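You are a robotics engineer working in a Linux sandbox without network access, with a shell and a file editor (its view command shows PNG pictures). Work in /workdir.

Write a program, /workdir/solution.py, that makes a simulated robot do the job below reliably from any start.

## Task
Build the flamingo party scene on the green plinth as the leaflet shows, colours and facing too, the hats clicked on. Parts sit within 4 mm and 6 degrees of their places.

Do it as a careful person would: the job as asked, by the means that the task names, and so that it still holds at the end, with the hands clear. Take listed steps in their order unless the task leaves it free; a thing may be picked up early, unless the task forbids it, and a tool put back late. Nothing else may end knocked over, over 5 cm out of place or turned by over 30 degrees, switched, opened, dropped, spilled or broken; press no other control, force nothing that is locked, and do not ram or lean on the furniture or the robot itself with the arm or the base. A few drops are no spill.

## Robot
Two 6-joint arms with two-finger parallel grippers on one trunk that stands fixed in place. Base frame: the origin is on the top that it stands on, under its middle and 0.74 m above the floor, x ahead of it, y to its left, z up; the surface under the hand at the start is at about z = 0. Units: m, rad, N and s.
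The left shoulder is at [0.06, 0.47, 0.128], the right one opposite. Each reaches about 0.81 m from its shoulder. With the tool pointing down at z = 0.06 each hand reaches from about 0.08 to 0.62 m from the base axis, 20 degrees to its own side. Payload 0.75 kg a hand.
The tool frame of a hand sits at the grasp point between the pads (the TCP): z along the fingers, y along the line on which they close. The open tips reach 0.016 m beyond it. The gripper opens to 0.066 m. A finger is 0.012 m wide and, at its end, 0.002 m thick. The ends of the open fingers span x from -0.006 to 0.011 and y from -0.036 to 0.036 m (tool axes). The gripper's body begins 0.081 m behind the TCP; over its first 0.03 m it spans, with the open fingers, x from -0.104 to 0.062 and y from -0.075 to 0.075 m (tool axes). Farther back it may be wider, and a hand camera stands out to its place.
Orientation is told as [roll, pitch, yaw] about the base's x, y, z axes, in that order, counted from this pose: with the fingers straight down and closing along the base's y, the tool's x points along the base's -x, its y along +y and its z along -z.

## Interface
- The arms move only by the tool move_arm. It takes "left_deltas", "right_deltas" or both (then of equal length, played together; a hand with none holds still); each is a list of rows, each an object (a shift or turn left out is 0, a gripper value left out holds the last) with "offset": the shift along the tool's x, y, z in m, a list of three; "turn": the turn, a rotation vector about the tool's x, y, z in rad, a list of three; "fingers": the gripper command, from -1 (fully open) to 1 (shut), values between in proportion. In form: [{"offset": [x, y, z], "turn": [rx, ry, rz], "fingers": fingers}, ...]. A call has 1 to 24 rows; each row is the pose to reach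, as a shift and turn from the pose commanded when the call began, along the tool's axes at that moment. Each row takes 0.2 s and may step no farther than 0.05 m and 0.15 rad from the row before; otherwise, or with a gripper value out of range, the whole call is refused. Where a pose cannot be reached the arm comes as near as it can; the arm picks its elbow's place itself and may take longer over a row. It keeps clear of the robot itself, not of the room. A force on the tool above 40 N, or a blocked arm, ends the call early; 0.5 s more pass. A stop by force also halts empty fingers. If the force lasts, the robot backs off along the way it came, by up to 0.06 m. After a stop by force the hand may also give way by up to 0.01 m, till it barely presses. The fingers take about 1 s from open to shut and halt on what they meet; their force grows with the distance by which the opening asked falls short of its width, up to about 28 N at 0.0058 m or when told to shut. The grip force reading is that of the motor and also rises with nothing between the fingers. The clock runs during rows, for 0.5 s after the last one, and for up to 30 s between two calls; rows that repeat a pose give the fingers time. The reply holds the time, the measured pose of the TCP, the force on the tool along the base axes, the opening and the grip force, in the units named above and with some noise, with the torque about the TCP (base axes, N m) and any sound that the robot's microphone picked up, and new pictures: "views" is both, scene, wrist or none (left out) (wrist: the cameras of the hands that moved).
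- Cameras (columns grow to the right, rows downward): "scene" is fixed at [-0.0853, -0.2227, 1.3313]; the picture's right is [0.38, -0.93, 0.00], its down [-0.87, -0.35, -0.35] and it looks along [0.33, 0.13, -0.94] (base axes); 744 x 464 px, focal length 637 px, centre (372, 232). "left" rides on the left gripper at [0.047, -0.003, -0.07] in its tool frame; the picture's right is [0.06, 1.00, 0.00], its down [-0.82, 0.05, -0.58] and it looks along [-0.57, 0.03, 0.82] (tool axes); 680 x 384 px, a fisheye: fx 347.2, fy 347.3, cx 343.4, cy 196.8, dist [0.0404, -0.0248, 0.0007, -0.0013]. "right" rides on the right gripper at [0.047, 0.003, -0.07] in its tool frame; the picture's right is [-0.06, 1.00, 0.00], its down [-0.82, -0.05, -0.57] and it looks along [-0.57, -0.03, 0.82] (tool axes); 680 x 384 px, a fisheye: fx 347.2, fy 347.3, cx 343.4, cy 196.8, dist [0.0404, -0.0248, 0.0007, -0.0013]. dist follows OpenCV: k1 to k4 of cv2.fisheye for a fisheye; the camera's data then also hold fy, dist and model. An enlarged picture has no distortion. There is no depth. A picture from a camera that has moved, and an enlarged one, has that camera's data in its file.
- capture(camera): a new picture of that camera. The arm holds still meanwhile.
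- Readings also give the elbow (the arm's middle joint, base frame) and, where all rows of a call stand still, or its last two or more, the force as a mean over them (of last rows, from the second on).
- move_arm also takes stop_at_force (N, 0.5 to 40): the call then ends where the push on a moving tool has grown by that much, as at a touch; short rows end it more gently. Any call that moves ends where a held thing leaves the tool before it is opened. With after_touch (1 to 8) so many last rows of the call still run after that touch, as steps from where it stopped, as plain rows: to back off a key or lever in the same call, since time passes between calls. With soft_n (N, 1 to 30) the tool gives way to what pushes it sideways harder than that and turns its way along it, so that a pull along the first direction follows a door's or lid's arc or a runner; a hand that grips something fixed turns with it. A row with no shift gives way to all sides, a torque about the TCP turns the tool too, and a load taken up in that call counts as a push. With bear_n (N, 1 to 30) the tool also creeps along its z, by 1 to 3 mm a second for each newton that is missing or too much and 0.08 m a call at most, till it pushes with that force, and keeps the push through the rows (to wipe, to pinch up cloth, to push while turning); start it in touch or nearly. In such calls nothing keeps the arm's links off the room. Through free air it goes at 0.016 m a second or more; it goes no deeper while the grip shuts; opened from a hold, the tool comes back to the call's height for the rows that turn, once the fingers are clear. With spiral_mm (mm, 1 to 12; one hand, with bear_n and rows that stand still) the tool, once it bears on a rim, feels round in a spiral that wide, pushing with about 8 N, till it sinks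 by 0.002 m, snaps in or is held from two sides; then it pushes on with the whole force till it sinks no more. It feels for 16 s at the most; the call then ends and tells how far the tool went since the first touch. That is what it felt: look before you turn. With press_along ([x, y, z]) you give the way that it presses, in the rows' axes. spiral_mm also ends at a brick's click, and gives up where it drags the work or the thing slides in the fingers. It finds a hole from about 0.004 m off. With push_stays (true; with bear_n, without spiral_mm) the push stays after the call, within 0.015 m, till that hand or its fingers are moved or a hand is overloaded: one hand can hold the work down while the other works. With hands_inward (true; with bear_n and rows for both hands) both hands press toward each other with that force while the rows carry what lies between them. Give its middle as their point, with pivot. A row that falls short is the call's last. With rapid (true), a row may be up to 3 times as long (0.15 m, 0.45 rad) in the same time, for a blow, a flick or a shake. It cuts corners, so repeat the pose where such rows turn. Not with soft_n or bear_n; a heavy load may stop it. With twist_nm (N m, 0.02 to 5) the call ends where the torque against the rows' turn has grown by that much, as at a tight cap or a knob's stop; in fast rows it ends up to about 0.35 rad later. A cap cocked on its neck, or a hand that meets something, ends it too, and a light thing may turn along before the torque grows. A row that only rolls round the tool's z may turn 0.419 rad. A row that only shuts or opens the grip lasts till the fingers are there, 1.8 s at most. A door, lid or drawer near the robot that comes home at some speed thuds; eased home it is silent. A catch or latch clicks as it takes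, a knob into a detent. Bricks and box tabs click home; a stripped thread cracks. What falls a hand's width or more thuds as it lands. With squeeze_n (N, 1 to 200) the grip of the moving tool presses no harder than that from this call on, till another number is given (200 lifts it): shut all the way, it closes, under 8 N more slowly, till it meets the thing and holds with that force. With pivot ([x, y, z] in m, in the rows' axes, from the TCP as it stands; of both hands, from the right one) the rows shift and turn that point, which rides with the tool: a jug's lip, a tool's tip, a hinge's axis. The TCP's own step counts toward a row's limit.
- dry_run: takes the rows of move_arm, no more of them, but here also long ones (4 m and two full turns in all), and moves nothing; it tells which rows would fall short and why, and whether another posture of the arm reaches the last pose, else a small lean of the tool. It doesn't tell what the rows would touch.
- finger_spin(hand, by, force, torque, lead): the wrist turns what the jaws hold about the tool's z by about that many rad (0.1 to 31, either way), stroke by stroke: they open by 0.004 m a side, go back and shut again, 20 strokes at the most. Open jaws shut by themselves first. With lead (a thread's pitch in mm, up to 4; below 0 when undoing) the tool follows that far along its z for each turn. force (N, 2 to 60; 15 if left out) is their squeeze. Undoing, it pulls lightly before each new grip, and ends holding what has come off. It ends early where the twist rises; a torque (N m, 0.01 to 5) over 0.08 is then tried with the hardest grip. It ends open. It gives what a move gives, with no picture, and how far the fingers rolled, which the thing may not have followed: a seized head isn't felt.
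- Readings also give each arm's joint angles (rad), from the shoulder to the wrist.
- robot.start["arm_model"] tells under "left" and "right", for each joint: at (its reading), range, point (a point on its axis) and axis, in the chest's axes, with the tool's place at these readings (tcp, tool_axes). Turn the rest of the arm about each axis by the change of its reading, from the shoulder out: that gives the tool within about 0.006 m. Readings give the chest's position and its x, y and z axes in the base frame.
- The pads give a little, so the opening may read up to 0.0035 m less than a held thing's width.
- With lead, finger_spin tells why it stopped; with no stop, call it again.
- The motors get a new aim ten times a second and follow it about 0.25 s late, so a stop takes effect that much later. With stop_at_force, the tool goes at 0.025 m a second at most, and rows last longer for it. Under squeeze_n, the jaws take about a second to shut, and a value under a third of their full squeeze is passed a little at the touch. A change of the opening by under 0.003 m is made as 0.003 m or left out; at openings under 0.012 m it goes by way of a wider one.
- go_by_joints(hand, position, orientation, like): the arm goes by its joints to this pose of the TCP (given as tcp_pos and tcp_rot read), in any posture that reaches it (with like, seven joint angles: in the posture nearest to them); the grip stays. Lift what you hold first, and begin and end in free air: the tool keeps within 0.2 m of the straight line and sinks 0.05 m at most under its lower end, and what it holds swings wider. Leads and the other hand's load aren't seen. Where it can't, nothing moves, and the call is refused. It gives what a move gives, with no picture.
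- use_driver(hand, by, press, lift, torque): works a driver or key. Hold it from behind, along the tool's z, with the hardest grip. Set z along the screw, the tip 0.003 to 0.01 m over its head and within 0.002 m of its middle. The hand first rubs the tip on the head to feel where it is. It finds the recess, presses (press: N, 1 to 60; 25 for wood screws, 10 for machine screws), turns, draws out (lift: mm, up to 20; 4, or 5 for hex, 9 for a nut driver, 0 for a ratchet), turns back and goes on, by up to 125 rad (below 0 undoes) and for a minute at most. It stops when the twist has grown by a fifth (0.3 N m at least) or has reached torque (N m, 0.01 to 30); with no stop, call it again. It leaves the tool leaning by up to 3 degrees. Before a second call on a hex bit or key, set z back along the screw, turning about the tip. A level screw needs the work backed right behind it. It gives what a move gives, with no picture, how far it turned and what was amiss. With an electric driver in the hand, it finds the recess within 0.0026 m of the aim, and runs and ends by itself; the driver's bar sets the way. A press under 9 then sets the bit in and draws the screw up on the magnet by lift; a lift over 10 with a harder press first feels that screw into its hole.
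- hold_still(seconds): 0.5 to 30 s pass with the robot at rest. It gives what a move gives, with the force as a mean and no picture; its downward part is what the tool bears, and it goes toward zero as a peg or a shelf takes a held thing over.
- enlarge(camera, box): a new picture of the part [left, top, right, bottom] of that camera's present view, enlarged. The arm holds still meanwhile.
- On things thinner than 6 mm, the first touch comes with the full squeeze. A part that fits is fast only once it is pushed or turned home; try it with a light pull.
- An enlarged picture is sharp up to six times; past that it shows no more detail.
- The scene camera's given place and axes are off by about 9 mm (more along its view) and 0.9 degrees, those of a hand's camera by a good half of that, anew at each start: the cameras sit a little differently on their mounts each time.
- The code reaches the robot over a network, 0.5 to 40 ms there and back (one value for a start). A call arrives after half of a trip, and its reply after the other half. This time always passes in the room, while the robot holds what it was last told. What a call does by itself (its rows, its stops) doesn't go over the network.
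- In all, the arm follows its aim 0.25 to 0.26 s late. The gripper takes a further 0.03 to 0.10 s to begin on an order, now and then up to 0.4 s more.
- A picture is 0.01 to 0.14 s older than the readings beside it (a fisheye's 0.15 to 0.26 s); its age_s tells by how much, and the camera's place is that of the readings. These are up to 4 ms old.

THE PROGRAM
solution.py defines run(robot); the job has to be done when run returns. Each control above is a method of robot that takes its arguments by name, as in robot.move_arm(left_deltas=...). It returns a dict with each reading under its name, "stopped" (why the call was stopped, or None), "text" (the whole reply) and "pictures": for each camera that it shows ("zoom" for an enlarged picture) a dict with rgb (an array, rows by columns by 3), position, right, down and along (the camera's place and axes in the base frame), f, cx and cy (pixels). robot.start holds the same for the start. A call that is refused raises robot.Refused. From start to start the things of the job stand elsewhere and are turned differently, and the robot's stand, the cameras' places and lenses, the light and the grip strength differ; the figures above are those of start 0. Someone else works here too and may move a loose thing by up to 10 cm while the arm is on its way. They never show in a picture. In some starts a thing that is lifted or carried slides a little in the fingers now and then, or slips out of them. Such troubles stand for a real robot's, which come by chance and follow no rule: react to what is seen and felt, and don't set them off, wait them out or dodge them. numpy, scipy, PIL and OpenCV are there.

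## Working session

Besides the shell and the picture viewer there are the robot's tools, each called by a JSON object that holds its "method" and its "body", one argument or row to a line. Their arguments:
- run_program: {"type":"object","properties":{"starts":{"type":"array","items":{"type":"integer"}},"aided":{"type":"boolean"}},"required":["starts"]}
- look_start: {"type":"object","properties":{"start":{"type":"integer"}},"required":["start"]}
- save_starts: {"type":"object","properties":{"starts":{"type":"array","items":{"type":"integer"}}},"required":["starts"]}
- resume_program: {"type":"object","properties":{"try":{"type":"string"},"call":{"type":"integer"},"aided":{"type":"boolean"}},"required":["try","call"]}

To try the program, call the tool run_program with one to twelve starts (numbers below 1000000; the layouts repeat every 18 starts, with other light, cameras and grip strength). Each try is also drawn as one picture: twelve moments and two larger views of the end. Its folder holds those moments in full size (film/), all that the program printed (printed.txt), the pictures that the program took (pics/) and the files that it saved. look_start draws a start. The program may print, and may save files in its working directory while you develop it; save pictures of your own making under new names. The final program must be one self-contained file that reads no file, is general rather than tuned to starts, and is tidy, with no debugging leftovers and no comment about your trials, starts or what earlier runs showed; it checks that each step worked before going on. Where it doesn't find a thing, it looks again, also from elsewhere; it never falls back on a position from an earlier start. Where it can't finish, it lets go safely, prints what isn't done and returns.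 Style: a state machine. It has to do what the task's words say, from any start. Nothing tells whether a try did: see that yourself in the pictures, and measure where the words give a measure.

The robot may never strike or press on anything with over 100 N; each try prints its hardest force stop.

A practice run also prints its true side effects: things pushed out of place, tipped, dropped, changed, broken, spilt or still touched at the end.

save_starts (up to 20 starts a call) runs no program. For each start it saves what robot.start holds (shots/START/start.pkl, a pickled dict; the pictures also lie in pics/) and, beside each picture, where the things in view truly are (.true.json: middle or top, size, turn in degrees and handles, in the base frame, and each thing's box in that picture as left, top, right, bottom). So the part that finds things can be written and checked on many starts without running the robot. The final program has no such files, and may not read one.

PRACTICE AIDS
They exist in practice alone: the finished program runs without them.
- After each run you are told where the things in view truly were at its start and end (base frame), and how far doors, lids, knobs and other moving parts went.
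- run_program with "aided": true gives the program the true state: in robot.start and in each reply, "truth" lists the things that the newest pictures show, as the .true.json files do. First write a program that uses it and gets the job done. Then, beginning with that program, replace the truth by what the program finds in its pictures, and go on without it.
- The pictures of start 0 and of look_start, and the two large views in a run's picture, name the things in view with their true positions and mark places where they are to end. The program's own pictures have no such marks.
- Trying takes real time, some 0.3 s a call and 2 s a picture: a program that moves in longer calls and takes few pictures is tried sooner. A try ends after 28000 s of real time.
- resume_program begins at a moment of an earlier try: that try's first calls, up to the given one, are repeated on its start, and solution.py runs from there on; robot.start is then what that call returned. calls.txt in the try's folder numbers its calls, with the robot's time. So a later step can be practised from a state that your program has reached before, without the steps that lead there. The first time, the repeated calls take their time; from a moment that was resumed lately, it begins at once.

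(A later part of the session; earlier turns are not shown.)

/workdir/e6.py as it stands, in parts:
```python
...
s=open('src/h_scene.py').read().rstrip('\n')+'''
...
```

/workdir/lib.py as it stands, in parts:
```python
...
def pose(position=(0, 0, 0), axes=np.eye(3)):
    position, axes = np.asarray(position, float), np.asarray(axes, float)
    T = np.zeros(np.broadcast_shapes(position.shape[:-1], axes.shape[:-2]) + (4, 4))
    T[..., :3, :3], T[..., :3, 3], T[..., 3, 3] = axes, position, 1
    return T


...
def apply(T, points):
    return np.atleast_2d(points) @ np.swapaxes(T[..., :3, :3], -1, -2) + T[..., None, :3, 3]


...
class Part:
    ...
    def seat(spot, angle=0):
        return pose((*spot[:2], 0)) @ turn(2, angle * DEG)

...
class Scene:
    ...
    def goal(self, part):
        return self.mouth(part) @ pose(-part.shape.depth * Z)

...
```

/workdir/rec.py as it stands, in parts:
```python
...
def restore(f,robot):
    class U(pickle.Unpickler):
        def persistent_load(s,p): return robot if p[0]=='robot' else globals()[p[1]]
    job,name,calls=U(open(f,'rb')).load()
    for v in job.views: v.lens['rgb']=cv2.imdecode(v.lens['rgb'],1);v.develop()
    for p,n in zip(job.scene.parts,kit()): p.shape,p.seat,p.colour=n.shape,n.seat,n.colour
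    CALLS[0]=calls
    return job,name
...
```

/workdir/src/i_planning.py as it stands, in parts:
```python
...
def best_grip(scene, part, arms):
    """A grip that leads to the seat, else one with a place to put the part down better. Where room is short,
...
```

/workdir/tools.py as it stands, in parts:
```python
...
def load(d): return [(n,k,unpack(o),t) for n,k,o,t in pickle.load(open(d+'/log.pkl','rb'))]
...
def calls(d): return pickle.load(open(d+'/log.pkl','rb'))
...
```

```bash
cd /workdir && cat tools.py && cat tr.py && cat src/f_shapes.py
```

```text
import sys,pickle,glob,json,time,os; sys.path.insert(0,'/workdir')
import build; open('/workdir/lib.py','w').write(build.lib()); exec(compile(build.lib(),'/workdir/lib.py','exec'))
os.path.exists('/workdir/viz/a.png') and os.remove('/workdir/viz/a.png')
np.set_printoptions(precision=2,suppress=True,linewidth=200)
def unpack(o):
    o=dict(o)
    if 'pictures' in o: o['pictures']={c:{**p,'rgb':cv2.imdecode(p['rgb'],1) if p['rgb'].ndim<3 else p['rgb']} for c,p in o['pictures'].items()}
    return o
def load(d): return [(n,k,unpack(o),t) for n,k,o,t in pickle.load(open(d+'/log.pkl','rb'))]
class Fake:
    Refused=KeyError
    def __init__(s,start): s.start=start
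def arms_of(start):
    r=Fake(start);A={n:Arm(r,n) for n in SHOULDERS};A['left'].other=A['right'];A['right'].other=A['left'];return A
def tile(ims,cols,w=None,f='viz/a.png'):
    ims=[np.clip(i,0,255).astype('u1') for i in ims]
    if w: ims=[cv2.resize(i,(w,int(i.shape[0]*w/i.shape[1])),interpolation=cv2.INTER_AREA if w<i.shape[1] else cv2.INTER_CUBIC) for i in ims]
    H=max(i.shape[0] for i in ims);W=max(i.shape[1] for i in ims)
    ims=[np.pad(i,((0,H-i.shape[0]),(0,W-i.shape[1]),(0,0))) for i in ims]
    while len(ims)%cols: ims.append(ims[0]*0)
    cv2.imwrite('/workdir/'+f,np.vstack([np.hstack(ims[i:i+cols]) for i in range(0,len(ims),cols)])[:,:,::-1])
def sdir(i): return '/workdir/runs/%s_start%d'%('012' if i<3 else '013' if i<15 else '014',i)
def survey(i):
    L=load(sdir(i));A=arms_of(L[0][2]);V=[];truth={}
    for n,k,o,t in L:
        for a in A.values(): a.read(o) if 'left_tcp_pos' in o else 0
        if t=='view':
            for c,p in o['pictures'].items(): V.append(View(A[c],p))
        for th in o.get('truth',[]): truth[(th['name'],tuple(np.round(th['centre'],2)))]=th
    return A,V,list(truth.values())
def calibrated(i):
    A,V,truth=survey(i);f='/workdir/cache/cal%d.pkl'%i
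    if not os.path.exists(f):
        os.makedirs('/workdir/cache',exist_ok=True);P=calibrate(list(A.values()),V)
        pickle.dump((P,{n:(a.offsets,a.mount,a.base,a.blind,a.gains) for n,a in A.items()}),open(f,'wb'))
    P,C=pickle.load(open(f,'rb'))
    for n,a in A.items(): a.offsets,a.mount,a.base,a.blind,a.gains=C[n]
    for v in V: v.place();v.develop()
    return A,V,P,truth
def mosaic(V,O,U,W,ur,wr,s=1.):
    w,u=np.meshgrid(np.arange(wr[1],wr[0],-s),np.arange(ur[0],ur[1],s),indexing='ij')
    Xs=O+(u[...,None]*U+w[...,None]*W)*MM;st=[]
    for v in V:
        c=v.sample(v.project(Xs));c[~v.covers(Xs)|(norm(Xs-v.eye,axis=-1)>.5)]=np.nan;st.append(c.astype('f2'))
    st=np.sort(np.array(st),0);n=np.isfinite(st).sum(0)
    return np.nan_to_num(np.take_along_axis(st,(np.maximum(n-1,0)//2)[None],0)[0].astype('f4'))
def grid(im,ur,wr,s,g=10,lab=2):
    im=np.ascontiguousarray(np.clip(im,0,255).astype('u1'));ov=im.copy()
    for a in range(int(np.ceil(ur[0]/g))*g,int(ur[1])+1,g):
        x=int(round((a-ur[0])/s));cv2.line(ov,(x,0),(x,9999),(0,255,255),1)
        if a%(lab*g)==0:[cv2.putText(i,str(a),(x+1,12),0,.4,(255,0,0)) for i in (im,ov)]
    for a in range(int(np.ceil(wr[0]/g))*g,int(wr[1])+1,g):
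        y=int(round((wr[1]-a)/s));cv2.line(ov,(0,y),(9999,y),(0,255,255),1)
        if a%(lab*g)==0:[cv2.putText(i,str(a),(1,y-1),0,.4,(255,0,0)) for i in (im,ov)]
    return cv2.addWeighted(im,.75,ov,.25,0)
def rect(V,O,U,W,ur,wr,s,g=10,gam=1): return grid(255*(mosaic(V,np.array(O),np.array(U),np.array(W),ur,wr,s)/255)**gam,ur,wr,s,g)
def zooms(d,A): return [View(A[k['camera']],o['pictures']['zoom']) for n,k,o,t in load(d) if n=='enlarge']

import copy
def scene_of(i,fresh=False):
    A,V,P,tr=calibrated(i);f='/workdir/cache/scene%d.pkl'%i
    if fresh or not os.path.exists(f):
        S=Scene(P,V);pickle.dump({k:v for k,v in S.__dict__.items() if k!='parts'},open(f,'wb'))
    S=Scene.__new__(Scene);S.studs=np.zeros((0,16));S.__dict__.update(pickle.load(open(f,'rb')));S.parts=kit()
    g='/workdir/cache/parts%d.pkl'%i
    if os.path.exists(g):
        for p,T in zip(S.parts[:9]+S.parts[9:11][::-1]+S.parts[11:],pickle.load(open(g,"rb"))): p.T=T
    return A,V,S,tr
def overlay(v,parts,crop=None,size=300,T=None):
    """draws outlines; crop=(point,half metres)"""
    im=v.rgb;o=np.zeros(2);k=1.
    if crop is not None:
        c=v.project(crop[0]);h=crop[1]/v.pixel_size(crop[0]);o=c-h;k=size/(2*h)
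        im=cv2.warpAffine(im,np.array([[k,0,-k*o[0]],[0,k,-k*o[1]]]),(size,size),flags=cv2.INTER_CUBIC)
    im=im.copy()
    for p in parts:
        if p.T is None and T is None: continue
        pts=outline(p.shape,p.T if T is None else T,v,4/k)[0]
        for u in (v.project(pts)-o)*k:
            if abs(u).max()<5000: cv2.circle(im,(int(u[0]*8),int(u[1]*8)),7,(255,0,0) if p.colour in('teal','blue','beige','purple') else (0,0,255),-1,cv2.LINE_AA,3)
    return im[::-1,::-1]
exec(compile(open('/workdir/rec.py').read(),'/workdir/rec.py','exec'))
def rundir(n,s=None): return sorted(glob.glob('/workdir/runs/%03d_start%s*'%(n,'' if s is None else s)),key=len)[0]
def calls(d): return pickle.load(open(d+'/log.pkl','rb'))
def state(d,call,name='*'): return restore(sorted(glob.glob('%s/s%04d_%s.pkl'%(d,call,name)),key=os.path.getmtime)[0],None)[0]
def views_in(d,job,lo,hi):
    """views rebuilt from the pictures of this try's own calls lo..hi (1-based index in log.pkl)"""
    V=[];L=calls(d);A={a.side:a for a in job.arms};files=[f for f in sorted(glob.glob(d+'/pics/*.png'),key=lambda f:int(os.path.basename(f).split('_')[0])) if int(os.path.basename(f).split('_')[0])>0]
    files=files[len(files)-sum(len(o.get('pictures',{})) for n,k,o,t in L):];j=0
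    for i,(n,k,o,t) in enumerate(L,1):
        if 'left_tcp_pos' in o and i<=hi:
            for a in job.arms: a.read(o)
        for c,p in o.get('pictures',{}).items():
            f=files[j];j+=1
            if lo<=i<=hi and k['camera']!='scene': V.append(View(A[k['camera']],{**p,'rgb':cv2.imread(f)[:,:,::-1]}))
    return V
def draw_rims(v,S,im=None):
    im=v.rgb.copy() if im is None else im
    for u in v.project(apply(S.plinth,RIMS)):
        if abs(u).max()<5000: cv2.circle(im,(int(u[0]*8),int(u[1]*8)),7,(255,0,255),-1,cv2.LINE_AA,3)
    return im
def show(job,parts=None,views=None,rims=True):
    ims=[]
    for v in views or job.views:
        im=np.ascontiguousarray(overlay(v,parts or [job.part])[::-1,::-1])
        ims.append((draw_rims(v,job.scene,im) if rims else im)[::-1,::-1])
    return ims
def after(run,s,call,name='recover'):
    """the first saved state of that name after the call"""
    f=[x for x in sorted(glob.glob(rundir(run,s)+'/s*_%s.pkl'%name)) if int(os.path.basename(x)[1:5])>call][0]
    return restore(f,None)[0]
def log(*a): print(*[round(x,3) if isinstance(x,float) else x for x in a])
import sys,pickle
run,s,word,lo=sys.argv[1:5]
L=pickle.load(open('runs/%03d_start%s/log.pkl'%(int(run),s),'rb'));seen=set()
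for i,(n,k,o,t) in enumerate(L,1):
    for th in o.get('truth',[]):
        v=(th['name'],tuple(th['centre']),th.get('tilt'),th.get('yaw'))
        if word in th['name'] and v not in seen and i>=int(lo): print(i,t,*v)
        seen.add(v)
# ------------------------------------------------------------ the kit's parts
# A part's frame: origin in the middle of its foot, z up along it; flat parts lie in its yz plane.
# Measures are given in mm. The paint "own" stands for the part's colour.

@dataclass
class Piece:
    """A convex solid: its corners, its paint, and the obstacle that it makes."""
    corners: np.ndarray
    paint: str
    box: np.ndarray


def lathed(profile, paint="own", y=0):
    """A piece turned from (height, radius) pairs."""
    height, radius = np.array(profile).T * MM
    rings = heading(np.arange(20) * 18 * DEG) * radius[:, None, None] + height[:, None, None] * Z + y * MM * Y
    length = np.ptp(height)
    rounding = min(radius.max() if length > 1.5 * radius.max() else 0.6 * radius.max(), length / 2)
    half = np.array([radius.max(), radius.max(), length / 2]) - rounding
    return Piece(rings.reshape(-1, 3), paint, box(pose((0, y * MM, height.min() + length / 2)), half, rounding))


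def cut(outline, paint="own", thickness=4):
    """A piece cut from a board along an outline of (y, z) pairs."""
    outline = np.array(outline, "f4")
    corners = np.array([(x, *point) for x in (-thickness / 2, thickness / 2) for point in outline]) * MM
    middle, size, angle = cv2.minAreaRect(outline)
    T = pose(np.r_[0, middle] * MM) @ turn(0, angle * DEG)
    return Piece(corners, paint, box(T, np.r_[thickness, size] / 2 * MM))


def oblong(left, right, bottom, top):
    return [(left, bottom), (right, bottom), (right, top), (left, top)]


def oval(y, z, half_width, half_height):
    return heading(np.arange(24) * 15 * DEG)[:, :2] * (half_width, half_height) + (y, z)


def strip(a, b, width):
    side = unit(np.subtract(b, a)[::-1] * (1, -1)) * width / 2
    return [a + side, b + side, b - side, a - side]


@dataclass
class Shape:
    kind: str
    pieces: list
    heart: tuple    # the middle of its thickest coloured stretch (y, z)
    marks: list     # points that show a paint: position, the way that they face or 0, paint
    holds: list     # where the fingers may close: place (y, z), width, turn about z or None for any, cost
    turns: int      # how many turns about z leave it alike; 0 for all
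    play: tuple     # how far off along x and y its foot still enters its seat
    depth: float = 14

    def __post_init__(self):
        self.heart = np.r_[0, self.heart] * MM
        self.depth, self.play = self.depth * MM, np.array(self.play) * MM
        self.boxes = np.vstack([piece.box for piece in self.pieces])
        self.corners = np.vstack([piece.corners for piece in self.pieces])
        self.starts = np.cumsum([len(piece.corners) for piece in self.pieces])[:-1]
        self.height = self.corners[:, 2].max()
        self.chamfered = self.turns == 0 and self.depth > 10 * MM
        self.top_heavy = self.turns == 0 and self.height > 0.1
        self.span = self.corners[self.corners[:, 2] < 0.5 * MM, 1].max()
        self.balls = np.vstack([balls_of(row) for row in self.boxes])
        self.mark_points, self.mark_normals = (np.array([np.broadcast_to(m[k], 3) for m in self.marks]) for k in (0, 1))
        self.mark_points = self.mark_points * MM


def balls_of(row):
    """Balls (x, y, z, radius) that fill a rounded box."""
    radius = row[15] + row[12:15].min()
    core = row[12:15] - row[12:15].min()
    spacing = max(5 * MM, core.max() / 6)
    points = np.stack(combinations(*(np.linspace(-h, h, 1 + int(np.ceil(2 * h / spacing - 0.2))) * (h > 0.5 * MM)
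                                     for h in core)), -1)
    return np.c_[points @ row[3:12].reshape(3, 3).T + row[:3], np.full(len(points), radius)]


def balloon(kind, length):
    neck = length - 28.5
    head = [(2, 2.5), (5.8, 6.4), (11.2, 9.3), (17.1, 10.3), (22.2, 9.6), (26.8, 6.4), (28.3, 2.5)]
    pieces = [lathed([(0, 1.45), (1.6, 2.5), (neck, 2.5)], "stick"), lathed([(neck, 3.4), (neck + 2, 2.4)]),
              lathed([(neck + height, radius) for height, radius in head])]
    marks = [((0, 0, neck + height), 0, "own") for height in (3, 7, 17, 25)]
    marks += [((0, 0, height), 0, "stick") for height in np.linspace(4, neck - 4, 5)]
    holds = [((0, neck + 17), 20.5, None, 0)] + [((0, height), 5, None, 2) for height in (neck - 10, neck - 22, 10)]
    return Shape(kind, pieces, (0, neck + 17), marks, holds, 0, (1.1, 1.1))


FOOT = cut(oblong(-15, 15, 0, 16))      # the tab that a flamingo or a bunch stands on
FOOT_SPOTS = [(-12, 3), (12, 3)]


def flamingo(scale):
    """The flamingo looks along y. Its last piece is the peg for the hat."""
    def drawn(*points):
        return (np.array(points) - (0, 14)) * scale + (0, 14)

    body = oval(0, 0, 20, 12.5) @ turn(2, -8 * DEG)[:2, :2] + (-2, 62)
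    legs = [[(y, 14), (y + 1, 32), (y, 51)] for y in (-7, 3)]
    neck = [(14, 65), (19.6, 72), (18.8, 79), (12.6, 87), (10.2, 94), (11.3, 102)]
    outlines = [body, oval(14, 103, 6.6, 6.6), [(-29.3, 53), (-17, 54.2), (-21.5, 64.5)]]
    for line, width in zip(legs + [neck], (4.1, 4.1, 7)):
        outlines += [strip(a, b, width) for a, b in zip(line, line[1:])]
    y, crown = drawn((14.9, 110))[0]
    pieces = [FOOT] + [cut(drawn(*outline)) for outline in outlines]
    pieces += [cut(drawn((19, 99), (29, 94), (29.5, 101), (25.5, 106), (20, 107)), None),
               lathed([(crown - 0.5, 2), (crown + 6.4, 2), (crown + 7.5, 1.3), (crown + 8, 0.3)], "stick", y)]
    spots = drawn((13, 61), (-23, 57), (-2, 52), *neck[1:], *((y, z) for y in (-6.5, 3.5) for z in (25, 38)))
    spots = np.r_[spots, FOOT_SPOTS]
    holds = [(spot, 4, 90, cost) for spot, cost in zip(drawn((-2, 62), (18, 76), (13, 100)), (0, 1.5, 2))]
    holds += [(drawn((-1.6, 34))[0], 15 * scale, 0, 4)]
    return Shape("flamingo", pieces, holds[0][0], [((0, *spot), 0, "own") for spot in spots], holds, 1, (0.4, 0.6))


def bunch():
    rounds = [(-16, 25), (-6, 23.5), (6, 23.5), (16, 25), (-8, 35.1), (8, 35.1)]
    pieces = [FOOT] + [cut(oval(*middle, 8, 8.8)) for middle in rounds]
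    spots = [(-21, 23), (21, 23), (-10, 40), (10, 40), (0, 27), (-8, 18), (8, 18), *FOOT_SPOTS]
    marks = [((0, *spot), 0, "own") for spot in spots]
    return Shape("bunch", pieces, (0, 27), marks, [((0, 31), 4, 90, 0), ((0, 23.5), 48, 0, 4)], 1, (0.4, 0.6))


def present():
    corners = [(x * a, y * b, 13.75 + z * c) for x, y, z in itertools.product((-1, 1), repeat=3)
               for a, b, c in np.array([8, 8, 13.75]) - 0.6 * (1 - np.eye(3))]
    pieces = [Piece(np.array(corners) * MM, "own", box(pose(14 * MM * Z), np.array([8, 8, 14]) * MM))]
    marks = [((0, 0, 28), Z, "white"), ((0, 0, 0), -Z, "own")]
    for normal in (X, Y, -X, -Y):
        marks += [(8 * normal + 23 * Z, normal, "white"), (8 * normal + 5 * Z, normal, "own")]
        marks += [(8 * normal + 5 * np.cross(normal, Z) + height * Z, normal, "own") for height in (3, 25)]
    return Shape("present", pieces, (0, 13), marks, [((0, 22), 16, 0, 0), ((0, 22), 16, 90, 0)], 4, (0.75, 0.75))


def hat():
    pieces = [lathed([(0, 8), (9.4, 8)]), lathed([(9.4, 7.5), (14, 5.76)]), lathed([(14, 5.76), (25.5, 1.4)]),
              lathed([(25.3, 1.5), (26.7, 2.85), (29.1, 2.85), (31, 0.7)], "white")]
    marks = [((0, 0, height), 0, "own") for height in (1, 8, 15, 19, 22)] + [((0, 0, 28), 0, "white")]
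    return Shape("hat", pieces, (0, 7), marks, [((0, 5), 16, None, 0)], 0, (1.0, 1.0), 8)


def backdrop():
    pieces = [cut(oblong(-50, 50, 0, 14), "pale"), cut(oblong(-65, 65, 14, 166), "pale")]
    marks = [((0, y, z), 0, "pale") for y in (-61, 0, 61) for z in (19, 100, 162)]
    holds = [((y, 140), 4, 90, abs(y) / 20) for y in (-35, 0, 35)]
    return Shape("backdrop", pieces, (0, 90), marks, holds, 1, (0.4, 0.5))


@dataclass(eq=False)
class Part:
    colour: str
    shape: Shape
    seat: np.ndarray        # the mouth of its seat, on the plinth or on its bearer
    bearer: "Part" = None
    T: np.ndarray = None    # where it was last seen
    handled: bool = False   # once it has been in the hand, it may have fallen any way
    put_downs: int = 0
    missed: bool = False
    clicked: bool = False
    seated: bool = False
    lost_at: np.ndarray = None
    setbacks: float = 0
    trouble: str = "its turn did not come"

    def __str__(self):
        return f"{self.colour} {self.shape.kind}"

    @property
    def heart(self):
        return apply(self.T, self.shape.heart)[0]

    def lose(self):
        if self.T is not None:
            self.lost_at, self.T, self.seated = self.heart, None, False

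    def paint(self, name):
        return self.colour if name == "own" else name


def kit():
    """The parts in the leaflet's order."""
    def seat(spot, angle=0):
        return pose((*spot[:2], 0)) @ turn(2, angle * DEG)

    short, tall = balloon("short balloon", 74), balloon("tall balloon", 113)
    flamingos = [Part("orange", flamingo(0.88), seat(SLOTS[4])), Part("pink", flamingo(1), seat(SLOTS[3], 180))]
    return ([Part(colour, present(), seat(slot)) for colour, slot in zip(("teal", "blue"), SLOTS[6:])]
            + [Part(colour, bunch(), seat(SLOTS[i])) for colour, i in (("pink", 2), ("yellow", 0), ("purple", 1))]
            + [Part(colour, short, seat(HOLES[i]))
               for colour, i in (("pink", 1), ("yellow", 2), ("orange", 0), ("purple", 3))]
            + flamingos
            + [Part(colour, hat(), pose(bearer.shape.corners[-20:].mean(0)), bearer)
               for colour, bearer in zip(("yellow", "teal"), flamingos[::-1])]
            + [Part(colour, tall, seat(HOLES[i]))
               for colour, i in (("purple", 5), ("yellow", 4), ("orange", 6), ("pink", 7))]
            + [Part("pale", backdrop(), seat(SLOTS[5]))])
```

```bash
cd /workdir && cat > fl.py <<'E'
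"""fl.py RUNS: how each flamingo's middle moves across its slot, and in which state"""
import sys,pickle,glob,os,numpy as np
for run in sys.argv[1:]:
  for d in sorted(glob.glob('/workdir/runs/%03d_start*'%int(run))):
    if not os.path.exists(d+'/log.pkl'): continue
    L=pickle.load(open(d+'/log.pkl','rb'))
    states=[l.split()[1:-2] for l in open(d+'/dev.txt') if l.startswith('==')]
    name=lambda i:' '.join(([s for s in states if int(s[0])<i] or [['','?']])[-1][1:4])
    ref=None;out={'pink':[],'orange':[]}
    for i,(n,k,o,t) in enumerate(L,1):
        for th in o.get('truth',[]):
            c=np.array(th['centre'])*1000
            if 'bunch' in th['name'] and abs(c[2]-34)<1 and abs(c[1]+45)<15: ref=c[0]+30
        for th in o.get('truth',[]):
            c=np.array(th['centre'])*1000
            if 'flamingo' in th['name'] and ref and abs(c[0]-ref)<6 and (abs(c[2]-71)<1 or abs(c[2]-65)<1) and c[1]<30:
                w=out['pink' if c[2]>68 else 'orange']
                if not w or abs(w[-1][1]-(c[0]-ref))>1.1: w.append((i,round(c[0]-ref,1),name(i)))
    for k,v in out.items(): print(d[-12:],k,v)
E
python3 fl.py 36 26 | cut -c1-330; python3 - <<'E'
import pickle
L=pickle.load(open('/workdir/runs/036_start85/log.pkl','rb'))
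for n,k,o,t in L[-3:]:
    for th in o.get('truth',[])[:20]:
        if 'flam' in th['name'] or 'hat' in th['name']: print(th)
E
```

```text
036_start100 pink [(491, np.float64(0.0), 'insert pink flamingo')]
036_start100 orange [(463, np.float64(-1.0), 'insert orange flamingo'), (465, np.float64(1.0), 'release orange flamingo')]
036_start101 pink [(454, np.float64(0.0), 'insert orange flamingo'), (506, np.float64(-3.0), 'release pink flamingo'), (535, np.float64(-1.0), 'release yellow hat'), (536, np.float64(-3.0), 'release yellow hat')]
036_start101 orange [(456, np.float64(0.0), 'insert orange flamingo')]
036_start102 pink [(512, np.float64(0.0), 'insert pink flamingo'), (605, np.float64(-2.0), 'grasp purple tall'), (772, np.float64(0.0), 'recover pale backdrop')]
036_start102 orange [(476, np.float64(1.0), 'insert orange flamingo'), (478, np.float64(-1.0), 'release orange flamingo'), (494, np.float64(1.0), 'grasp pink flamingo'), (672, np.float64(-3.0), 'grasp orange tall')]
/036_start85 pink [(488, np.float64(-1.0), 'insert pink flamingo')]
/036_start85 orange [(455, np.float64(-1.0), 'insert orange flamingo'), (457, np.float64(1.0), 'release orange flamingo'), (586, np.float64(-1.0), 'insert teal hat')]
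/036_start96 pink [(469, np.float64(0.0), 'insert orange flamingo'), (526, np.float64(-3.0), 'release pink flamingo'), (554, np.float64(1.0), 'release yellow hat')]
/036_start96 orange [(471, np.float64(0.0), 'insert orange flamingo')]
/036_start97 pink [(450, np.float64(-1.0), 'insert pink flamingo'), (590, np.float64(1.0), 'carry orange tall')]
/036_start97 orange [(421, np.float64(-1.0), 'insert orange flamingo')]
/036_start98 pink [(475, np.float64(0.0), 'insert pink flamingo'), (478, np.float64(-2.0), 'release pink flamingo')]
/036_start98 orange [(440, np.float64(0.0), 'insert orange flamingo')]
/036_start99 pink [(580, np.float64(-1.0), 'insert pink flamingo'), (582, np.float64(2.0), 'release pink flamingo'), (583, np.float64(0.0), 'release pink flamingo')]
/036_start99 orange [(533, np.float64(1.0), 'insert orange flamingo'), (535, np.float64(-1.0), 'release orange flamingo'), (693, np.float64(1.0), 'release purple tall'), (740, np.float64(-3.0), 'grasp orange tall')]
/026_start18 pink [(416, np.float64(-1.0), 'insert pink flamingo')]
/026_start18 orange [(449, np.float64(0.0), 'release orange flamingo')]
/026_start19 pink [(376, np.float64(0.0), 'insert pink flamingo'), (378, np.float64(2.0), 'release pink flamingo'), (406, np.float64(-1.0), 'insert orange flamingo'), (407, np.float64(2.0), 'insert orange flamingo')]
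/026_start19 orange [(410, np.float64(0.0), 'release orange flamingo')]
/026_start20 pink [(381, np.float64(0.0), 'insert pink flamingo')]
/026_start20 orange []
/026_start21 pink [(402, np.float64(0.0), 'insert pink flamingo')]
/026_start21 orange [(441, np.float64(0.0), 'insert orange flamingo')]
/026_start22 pink [(392, np.float64(-1.0), 'insert pink flamingo')]
/026_start22 orange [(429, np.float64(-1.0), 'insert orange flamingo')]
/026_start23 pink [(415, np.float64(0.0), 'insert pink flamingo'), (417, np.float64(-3.0), 'release pink flamingo')]
/026_start23 orange [(450, np.float64(0.0), 'release orange flamingo')]
/026_start24 pink [(387, np.float64(0.0), 'insert pink flamingo')]
/026_start24 orange [(450, np.float64(0.0), 'release orange flamingo')]
/026_start25 pink [(425, np.float64(0.0), 'insert pink flamingo'), (427, np.float64(2.0), 'release pink flamingo'), (458, np.float64(-1.0), 'insert orange flamingo'), (459, np.float64(1.0), 'insert orange flamingo')]
/026_start25 orange [(459, np.float64(0.0), 'insert orange flamingo'), (461, np.float64(2.0), 'release orange flamingo')]
/026_start32 pink [(383, np.float64(0.0), 'insert pink flamingo'), (385, np.float64(2.0), 'release pink flamingo'), (421, np.float64(-1.0), 'insert orange flamingo'), (422, np.float64(2.0), 'insert orange flamingo')]
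/026_start32 orange [(422, np.float64(0.0), 'insert orange flamingo'), (490, np.float64(2.0), 'insert teal hat')]
/026_start35 pink [(387, np.float64(0.0), 'insert pink flamingo')]
/026_start35 orange [(419, np.float64(0.0), 'insert orange flamingo')]
{'name': 'flamingo figure', 'centre': [0.271, -0.009, 0.071], 'size': [0.058, 0.004, 0.118], 'yaw': -90.0, 'tilt': 2, 'foot_top_z': [0.012, 0.13]}
{'name': 'flamingo figure', 'centre': [0.272, -0.078, 0.065], 'size': [0.051, 0.004, 0.106], 'yaw': 90.0, 'tilt': 0, 'foot_top_z': [0.012, 0.118]}
{'name': 'flamingo figure', 'centre': [0.271, -0.009, 0.071], 'size': [0.058, 0.004, 0.118], 'yaw': -90.0, 'tilt': 2, 'foot_top_z': [0.012, 0.13]}
{'name': 'flamingo figure', 'centre': [0.272, -0.078, 0.065], 'size': [0.051, 0.004, 0.106], 'yaw': 90.0, 'tilt': 0, 'foot_top_z': [0.012, 0.118]}
{'name': 'flamingo figure', 'centre': [0.271, -0.009, 0.071], 'size': [0.058, 0.004, 0.118], 'yaw': -90.0, 'tilt': 2, 'foot_top_z': [0.012, 0.13]}
{'name': 'flamingo figure', 'centre': [0.272, -0.078, 0.065], 'size': [0.051, 0.004, 0.106], 'yaw': 90.0, 'tilt': 0, 'foot_top_z': [0.012, 0.118]}
```

```bash
cd /workdir && cat > fl.py <<'E'
"""fl.py RUNS: each seated flamingo's tilt (degrees), and in which state it changes"""
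import sys,pickle,glob,os,numpy as np
for run in sys.argv[1:]:
  for d in sorted(glob.glob('/workdir/runs/%03d_start*'%int(run))):
    if not os.path.exists(d+'/log.pkl'): continue
    L=pickle.load(open(d+'/log.pkl','rb'))
    states=[l.split()[1:-2] for l in open(d+'/dev.txt') if l.startswith('==')]
    first=int(states[0][0]) if states[0][1]!='survey' else 0
    name=lambda i:' '.join(([s for s in states if int(s[0])<i] or [['','?']])[-1][1:4])
    out={'pink':[],'orange':[]}
    for i,(n,k,o,t) in enumerate(L,1+first):
        for th in o.get('truth',[]):
            c=np.array(th['centre'])*1000
            if 'flamingo' in th['name'] and (abs(c[2]-71)<1 or abs(c[2]-65)<1) and c[1]<30:
                w=out['pink' if th['size'][2]>.11 else 'orange']
                if not w or w[-1][1]!=th['tilt']: w.append((i,th['tilt'],name(i)))
    for k,v in out.items(): print(d[-12:],k,'END',v[-1][1] if v else None,'; '.join('%d:%s %s'%(a,b,c.replace(' flamingo',' F')) for a,b,c in v))
E
python3 fl.py 36 | cut -c1-420; grep -h -A14 "== .* insert yellow hat" runs/036_start85/dev.txt | grep -v "   hover" | sed 's/  */ /g' | cut -c1-200
```

```text
036_start100 pink END 0 491:0 insert pink F; 494:1 release pink F; 527:0 release yellow hat
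036_start100 orange END 3 463:1 insert orange F; 556:2 click teal hat; 576:3 grasp purple tall
036_start101 pink END 3 504:0 insert pink F; 506:3 release pink F; 507:2 release pink F; 536:3 release yellow hat
036_start101 orange END 0 454:1 insert orange F; 456:0 insert orange F; 583:1 click teal hat; 584:0 release teal hat
036_start102 pink END 0 512:1 insert pink F; 514:0 release pink F; 605:2 grasp purple tall; 672:3 grasp orange tall; 772:0 recover pale backdrop
036_start102 orange END 3 476:1 insert orange F; 493:0 grasp pink F; 494:1 grasp pink F; 512:0 insert pink F; 672:3 grasp orange tall
/036_start85 pink END 2 488:1 insert pink F; 491:0 release pink F; 606:1 grasp purple tall; 691:2 grasp pink tall
/036_start85 orange END 0 455:1 insert orange F; 487:0 insert pink F; 586:1 insert teal hat; 587:0 click teal hat
/036_start96 pink END 0 523:0 insert pink F; 526:3 release pink F; 552:4 click yellow hat; 554:1 release yellow hat; 602:0 grasp purple tall
/036_start96 orange END 0 469:0 insert orange F; 471:1 insert orange F; 473:0 release orange F
/036_start97 pink END 0 450:0 insert pink F; 477:1 click yellow hat; 480:0 release yellow hat
/036_start97 orange END 0 421:1 insert orange F; 423:0 release orange F; 509:1 click teal hat; 511:0 release teal hat
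/036_start98 pink END 3 475:0 insert pink F; 477:2 release pink F; 493:3 grasp yellow hat; 511:2 click yellow hat; 513:3 release yellow hat
/036_start98 orange END 0 440:0 insert orange F; 442:2 release orange F; 443:0 release orange F
/036_start99 pink END 0 580:0 insert pink F; 582:2 release pink F; 583:1 release pink F; 597:0 grasp yellow hat; 607:1 click yellow hat; 608:0 click yellow hat
/036_start99 orange END 3 533:1 insert orange F; 550:0 grasp pink F; 662:1 release teal hat; 663:0 release teal hat; 740:3 grasp orange tall
== 533 insert yellow hat t=999 cpu=68
 touch [-0.33 0.25 0.14] [-0.18 0.15 -4.04] [-7.0, 7.0, 3.8]
== 536 click yellow hat t=1004 cpu=69
 push 4.038 3 [ 0.35 0.91 -5.14 1.15 2.49 0.01] [-1.1, -0.9, 7.6] ['heard: snap']
== 537 release yellow hat t=1005 cpu=69
sits yellow hat 0.724 [-0.28 0.15 -0.09 9.87 -7.4 0. ]
== 541 choose yellow hat t=1009 cpu=69
== 541 locate teal hat t=1009 cpu=69
found teal hat 0.489 [23.03 74.82 8.11] [-0.96 -0.21 -0.19]
== 549 plan teal hat t=1031 cpu=70
grip left [ 2.89 -0. 8.45] [ 0.64 -0. 0.77] 23.0 3.87 True
== 549 approach teal hat t=1031 cpu=71
approach 0.543 0.61 [ 0.62 0.41 -0.88]
```

View /workdir/start0/pics/000_scene.png

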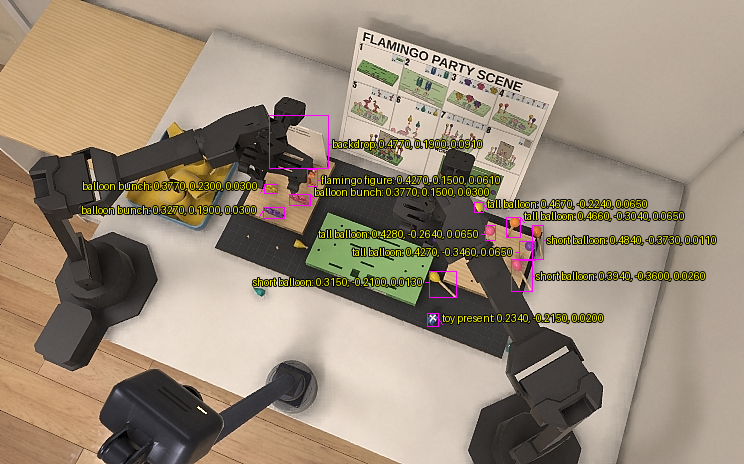

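View /workdir/runs/046_start118/film.png

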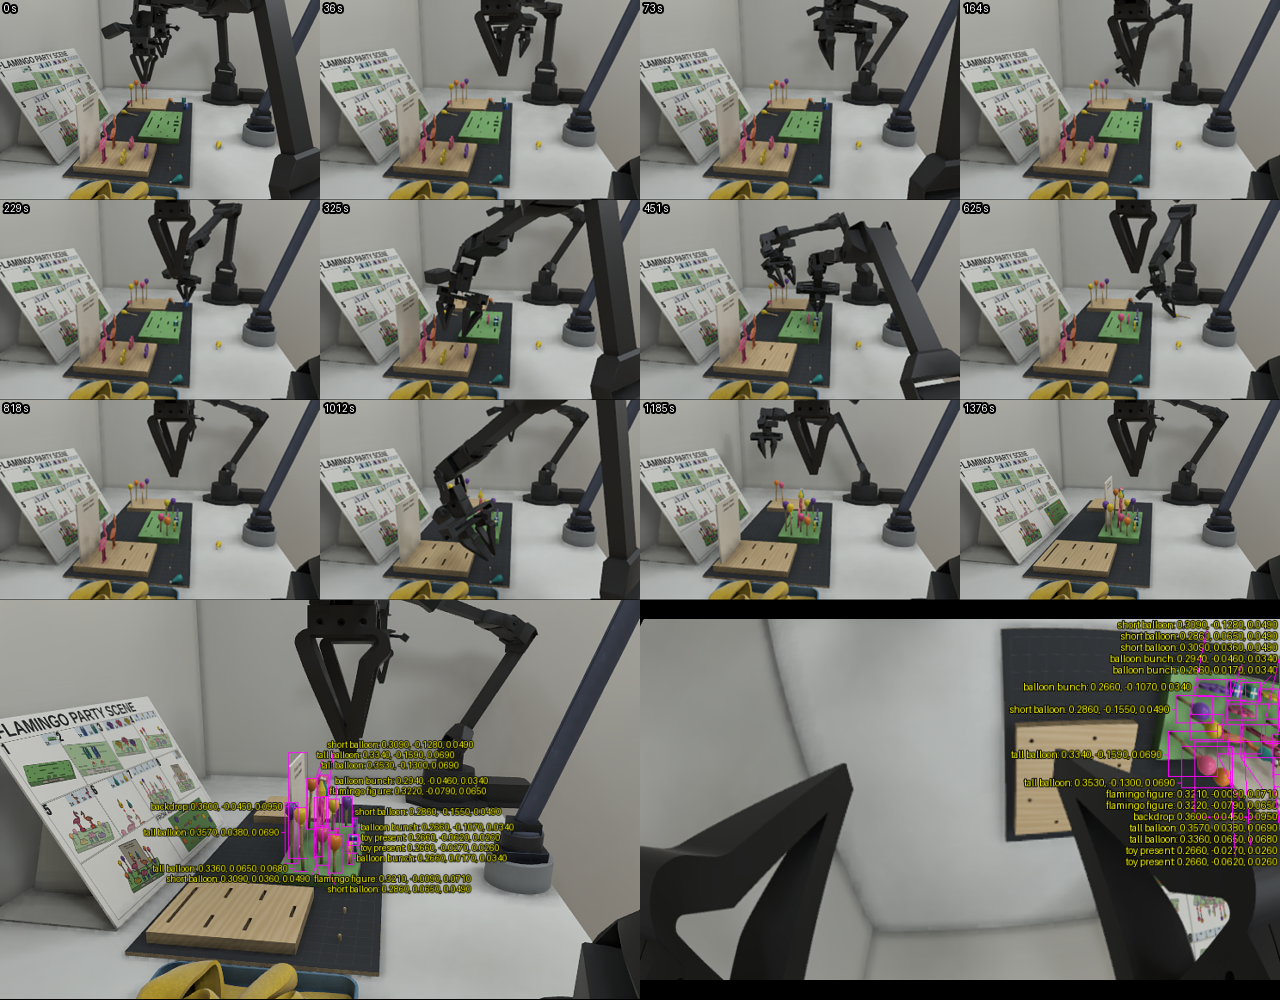

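```bash
cd /workdir && export OMP_NUM_THREADS=1 OPENBLAS_NUM_THREADS=1 && cat > fl2.py <<'E'
"""fl2.py RUNS: the hats' offsets from their upright places as the last inspection saw them, the true tilts, and the grips for them"""
from tools import *
for run in sys.argv[1:]:
  for d in sorted(glob.glob('/workdir/runs/%03d_start*'%int(run))):
    fs=sorted(glob.glob(d+'/s*_finish.pkl'))
    if not fs: continue
    job=restore(fs[0],None)[0];S=job.scene;L=calls(d);tr={}
    for n,k,o,t in L:
        for th in o.get('truth',[]):
            if 'flamingo' in th['name']: tr['pink' if th['size'][2]>.11 else 'orange']=th['tilt']
    for p in S.parts:
        if p.bearer is None or not p.seated: continue
        up=S.goal(p.bearer)@p.seat@pose(-p.shape.depth*Z)
        off=1000*(apply(p.T,p.shape.height/2*Z)-apply(up,p.shape.height/2*Z))[0]
        b=p.bearer;t=time.time()
        try: g,pl=best_grip(S,p,job.arms);info=(g.arm.side,(p.T@g.G)[:3,2],(p.T@g.G)[:3,1],round(float(g.cost),1),pl is not None)
        except Setback as e: info=(e,)
        print(d[-12:],p,off,'bearer tilt seen %.1f'%np.degrees(np.arcsin(b.T[0,2])),'true',tr[b.colour],*info)
E
python3 fl2.py 36 29 2>&1 | cut -c1-200; sed -n 140,310p src/i_planning.py
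```

```text
036_start100 yellow hat [-0.1   0.5   0.19] bearer tilt seen 0.1 true 0 right [ 0.55  0.32 -0.77] [-0.5   0.86 -0.  ] 3.3 False
036_start100 teal hat [4.94 0.59 0.28] bearer tilt seen 2.7 true 3 right [ 0.64  0.67 -0.37] [ 0.71 -0.7  -0.03] 3.9 False
036_start101 yellow hat [-5.69  0.29  0.1 ] bearer tilt seen -2.8 true 3 left [ 0.28 -0.43 -0.86] [0.87 0.49 0.04] 2.0 False
036_start101 teal hat [ 0.16 -0.34  0.13] bearer tilt seen -0.1 true 0 right [ 0.26  0.43 -0.87] [-0.86  0.51 -0.01] 3.1 False
036_start102 yellow hat [ 0.3  -0.49  0.32] bearer tilt seen -0.0 true 0 left [ 0.31 -0.56 -0.77] [0.87 0.49 0.  ] 2.9 False
036_start102 teal hat [-4.8  -0.46 -0.01] bearer tilt seen -2.7 true 3 right [ 0.3   0.43 -0.85] [-0.86  0.51 -0.05] 2.3 False
/036_start85 yellow hat [-3.3   0.39  0.22] bearer tilt seen -1.6 true 2 left [ 0.48 -0.46 -0.75] [0.71 0.7  0.02] 3.2 False
/036_start85 teal hat [0.1  0.55 0.23] bearer tilt seen -0.0 true 0 right [ 0.36  0.35 -0.87] [ 0.7  -0.71  0.  ] 3.6 False
/036_start96 yellow hat [-0.19  0.27  0.39] bearer tilt seen -0.1 true 0 left [ 0.45 -0.45 -0.77] [ 0.71  0.7  -0.  ] 3.6 False
/036_start96 teal hat [-0.44  0.3   0.48] bearer tilt seen -0.1 true 0 right [ 0.56  0.32 -0.76] [-0.5   0.87 -0.01] 3.8 False
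/036_start97 yellow hat [0.21 0.32 0.21] bearer tilt seen 0.0 true 0 left [ 0.44 -0.46 -0.77] [ 0.72  0.7  -0.01] 3.2 False
/036_start97 teal hat [-0.    0.23  0.21] bearer tilt seen -0.0 true 0 right [ 0.43  0.25 -0.86] [-0.49  0.87  0.01] 3.7 False
/036_start98 yellow hat [-5.58  0.14  0.08] bearer tilt seen -2.7 true 3 left [ 0.29 -0.43 -0.85] [0.86 0.5  0.04] 2.0 False
/036_start98 teal hat [-0.16  0.07  0.27] bearer tilt seen -0.1 true 0 right [ 0.36  0.35 -0.87] [-0.7   0.71 -0.  ] 3.2 False
/036_start99 yellow hat [0.01 0.46 0.42] bearer tilt seen 0.0 true 0 left [ 0.32 -0.56 -0.77] [0.87 0.49 0.  ] 2.6 False
/036_start99 teal hat [-5.19  0.03  0.32] bearer tilt seen -2.8 true 3 right [ 0.22  0.29 -0.93] [-0.86  0.5  -0.05] 2.2 False
Traceback (most recent call last):
  File "/workdir/fl2.py", line 16, in <module>
    try: g,pl=best_grip(S,p,job.arms);info=(g.arm.side,(p.T@g.G)[:3,2],(p.T@g.G)[:3,1],round(float(g.cost),1),pl is not None)
              ~~~~~~~~~^^^^^^^^^^^^^^
  File "/workdir/lib.py", line 1774, in best_grip
    obstacles = scene.obstacles(part)
  File "/workdir/lib.py", line 1286, in obstacles
    return np.r_[self.furniture, self.things(*without)]
                 ^^^^^^^^^^^^^^
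  File "/workdir/lib.py", line 1265, in furniture
    return np.r_[self.floors, self.surroundings, self.studs]
                                                 ^^^^^^^^^^
AttributeError: 'Scene' object has no attribute 'studs'
    travel = 0.25 * np.abs(q[:, None] - q).max(-1)
    pairs = cost[:, None] + cost + travel + 0.12 * np.abs(q - arm.q).max(-1)[:, None] + 1.2 / (crossing + 0.05)
    for _ in range(6):
        if not len(q) or pairs.min() > 40:
            break
        i, j = np.unravel_index(pairs.argmin(), pairs.shape)
        first = hand.route(arm.q, q[i])
        second = first and hand.route(q[i], q[j])
        if second:
            return first, second
        alike = np.abs(q - q[j if first else i]).max(1) < 0.25
        pairs[alike], pairs[:, alike] = np.inf, np.inf
    raise Setback(f"the {arm.side} hand found nowhere to look from")


@dataclass
class Grip:
    arm: Arm
    G: np.ndarray       # the tool's pose in the part's frame
    width: float
    opening: float
    cost: float = 0.0
    least_room: float = 0.0
    setbacks: float = 0.0

    def hand(self, obstacles, shape=None):
        """The hand with open fingers, or with the part between them."""
        if shape is None:
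            return Hand(self.arm, obstacles, self.opening)
        return Hand(self.arm, obstacles, self.width, np.c_[apply(inv(self.G), shape.balls[:, :3]), shape.balls[:, 3]])

    def works_at(self, T, shape, obstacles, rise=LIFT):
        """Whether the hand can come and go at the part's pose T, both with the part and without it."""
        empty, loaded = self.hand(np.r_[obstacles, moved(T, shape.boxes)]), self.hand(obstacles, shape)
        return (loaded.gaps(self.arm.joints_for(T @ self.G)).min() > self.least_room - 1.5 * MM
                and empty.way_out(T @ self.G) is not None and loaded.way_out(T @ self.G, rise) is not None)

    def easiest(self, poses, obstacles, least_room=0.0):
        """Those of the part's poses that the hand can reach, the easiest first."""
        effort = strain(self.hand(obstacles), poses @ self.G, least_room)
        return poses[effort.argsort()[:np.isfinite(effort).sum()]]


def strain(hand, T, least_room=0.0):
    """How awkward each tool pose is; infinite where the hand can't be."""
    q = hand.arm.joints_for(T.reshape(-1, 4, 4))
    room = hand.gaps(q, 0.016)
    spare = np.where(hand_balls(OPEN)[:, 2] > 0, 1.5 * MM, 4 * MM)
    cost = (0.4 * np.exp(-room[:, :len(spare)].clip(0) / spare).sum(1) + 2 * np.exp(-joint_room(q).clip(0) / 0.12)
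            + 0.6 * (1 + T[..., 2, 2].ravel()) + 0.15 * np.abs(q[:, 5]) + 1.5 * np.exp((0.45 - q[:, 2]) / 0.3))
    tightest = room.min(1)
    return np.where(tightest > least_room, cost - tightest.clip(None, 0) / MM, np.inf).reshape(T.shape[:-2])


def seated_poses(goal, shape):
    turns = shape.turns or 24
    return goal @ turn(2, np.arange(turns) * 2 * np.pi / turns)


def nearest_turn(goal, shape, T):
    poses = seated_poses(goal, shape)
    return poses[(poses[:, :3, 0] @ T[:3, 0]).argmax()]


def grips(arm, shape, T, obstacles, goal=None, skew=0, spare=7, least_room=0.0):
    """The ways to hold a part that lies at T; given a goal, only those that can seat it there.
    The fingers come with so many mm to spare, turned askew by so many degrees."""
    found, tilts = [], np.arange(-160, 161, 10) if goal is None else np.arange(-110, 111, 10)
    for spot, width, spin, penalty in shape.holds:
        if skew and (spin is not None or width < 10):
            continue
        spins = np.arange(0, 360, 15) if spin is None else np.array([spin, spin + 180])
        width, tips = width * MM, (13, 10, 8, 6, 4.5, 3) if width > 10 else (13, 7, 4, 2.5)
        spin, tilt, tip = np.meshgrid(spins * DEG, tilts * DEG, np.array(tips) * MM, indexing="ij")
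        hold = pose(np.r_[0, spot] * MM) @ turn(2, spin)
        reach = pose(axes=FINGERS_DOWN) @ pose((tip - 16 * MM)[..., None] * Z - 2.5 * MM * X)
        G = hold @ turn(0, skew * DEG) @ turn(1, tilt) @ reach
        opening = width + (spare + abs(skew) / 15) * MM
        balls = hand_balls(round(opening if skew else width, 3))
        fits = gaps(shape.boxes, apply(G[0], balls[:, :3]), balls[:, 3], 0.002).min(-1) > -1 * MM
        level = np.abs((T @ G)[..., 2, 1])
        usable = fits & (level < min(level.min() + 0.3, 0.6)) & ((T @ G)[..., 2, 2] < 0.1)
        hand = Hand(arm, obstacles, opening)
        cost = np.full(spin.shape, np.inf)
        cost[usable] = strain(hand, T @ G[usable], least_room)
        cost += 2 * level + 0.25 * (13 - tip / MM) + penalty
        if goal is not None:
            wanted = np.isfinite(cost).any(0)
            seating = seated_poses(goal, shape)[:, None, None] @ G[:1 + (shape.turns == 1), wanted]
            stretched = joint_room(arm.joints_for(shifted(seating, shape.height * Z))) < 0
            cost[:, wanted] += np.min(strain(hand, seating) + stretched, 0)
        elif shape.turns == 1:
            cost += 4 * (G[..., 2, 2] > -0.45)      # such a grip can't stand the part on its foot
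        elif shape.turns == 0:
            cost += 4 * (np.abs(np.sin(tilt)) < 0.6)    # such a grip can't lay the part down
        found += [Grip(arm, G[i], width, opening, cost[i], least_room) for i in zip(*np.nonzero(np.isfinite(cost)))]
    return found


def workable_grips(scene, part, arms, obstacles, **options):
    """The grips that the hand can reach and leave, the best first. After setbacks, others get their turn."""
    T = scene.grounded(part)
    found = [grip for arm in arms for grip in grips(arm, part.shape, T, obstacles, **options)]
    found.sort(key=lambda grip: grip.cost + RANDOM.normal(0, 0.25 * part.setbacks))
    return (grip for grip in found[:40] if grip.works_at(T, part.shape, obstacles))


def direct_grip(scene, part, arms, obstacles, **options):
    """The best grip that takes the part from where it is to its seat, or None."""
    seats = seated_poses(scene.goal(part), part.shape)
    return next((grip for grip in workable_grips(scene, part, arms, obstacles, goal=seats[0], **options)
                 for seat in grip.easiest(seats, obstacles)[:2]
                 if grip.works_at(seat, part.shape, obstacles, part.shape.depth + LIFT)), None)


def laid_down(shape, G):
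    """The part's turn when it rests on the table, under the hand that holds it; on its foot if it can."""
    if shape.turns == 0:
        level = np.cross(G[:3, 1], Z)
        level *= np.copysign(1, level @ G[:3, 2])
        down = heading(np.arctan2(level[1], level[0]), (13 if shape.kind == "hat" else -7) * DEG)
    elif shape.turns == 1 and G[2, 2] < -0.3 and abs(G[0, 2]) < 0.7:
        down = -Z
    else:
        down = np.sign(G[:3, 2]) * (np.arange(3) == np.abs(G[:3, 2]).argmax())
    return pose(axes=FINGERS_DOWN @ frame(down, G[:3, 0]).T)


def easiest_places(scene, part, grip):
    """For each way to turn the held part, the roomy place on the bare table that the hand reaches best."""
    T = laid_down(part.shape, grip.G) @ pose(-part.shape.heart)
    x, y = combinations(np.arange(0.12, 0.31, 0.04), np.arange(-0.32, 0.33, 0.04))
    low = apply(T, part.shape.corners)[:, 2].min()
    others = np.r_[scene.surroundings, scene.things(part)]
    for yaw in np.arange(0, 360, 30) * DEG:
        places = shifted(turn(2, yaw) @ T, np.c_[x, y, 0 * x - low])
        balls = apply(places, part.shape.balls[:, :3])
        places = places[gaps(np.r_[scene.floors[1:], others], balls, part.shape.balls[:, 3]).min(1) > 0.025]
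        room = gaps(others, places[:, :3, 3], horizon=0.1)
        effort = strain(grip.hand(scene.obstacles(part)), places @ grip.G) - 30 * room
        if np.isfinite(effort).any():
            yield effort.min(), places[effort.argmin()]


def better_place(scene, part, grip, arms):
    """Where to put the part down with this grip so that it is easy to take to its seat; or None."""
    obstacles, trials = scene.obstacles(part), []
    for effort, place in easiest_places(scene, part, grip):
        later = [g.cost for arm in arms for g in grips(arm, part.shape, place, obstacles, scene.goal(part))]
        trials.append((min(later, default=50) + 0.3 * effort, place))
    places = (place for _, place in sorted(trials, key=lambda trial: trial[0]))
    return next((place for place in places if grip.works_at(place, part.shape, obstacles)), None)


def best_grip(scene, part, arms):
    """A grip that leads to the seat, else one with a place to put the part down better. Where room is short,
    the fingers open less widely, and at last they use up the padding of the hand and the obstacles."""
    obstacles = scene.obstacles(part)
    for spare, least_room in ((7, 0), (4, 0), (4, -2 * MM), (3, -4 * MM)):
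        if grip := direct_grip(scene, part, arms, obstacles, spare=spare, least_room=least_room):
            return grip, None
        for skew in (0, 25, -25, 45, -45, 60, -60):
            found = workable_grips(scene, part, arms, obstacles, skew=skew, spare=spare, least_room=least_room)
            for grip in itertools.islice(found, 2):
                place = better_place(scene, part, grip, arms)
                if place is not None:
                    return grip, place
    raise Setback(f"there is no way to take hold of the {part}")
```

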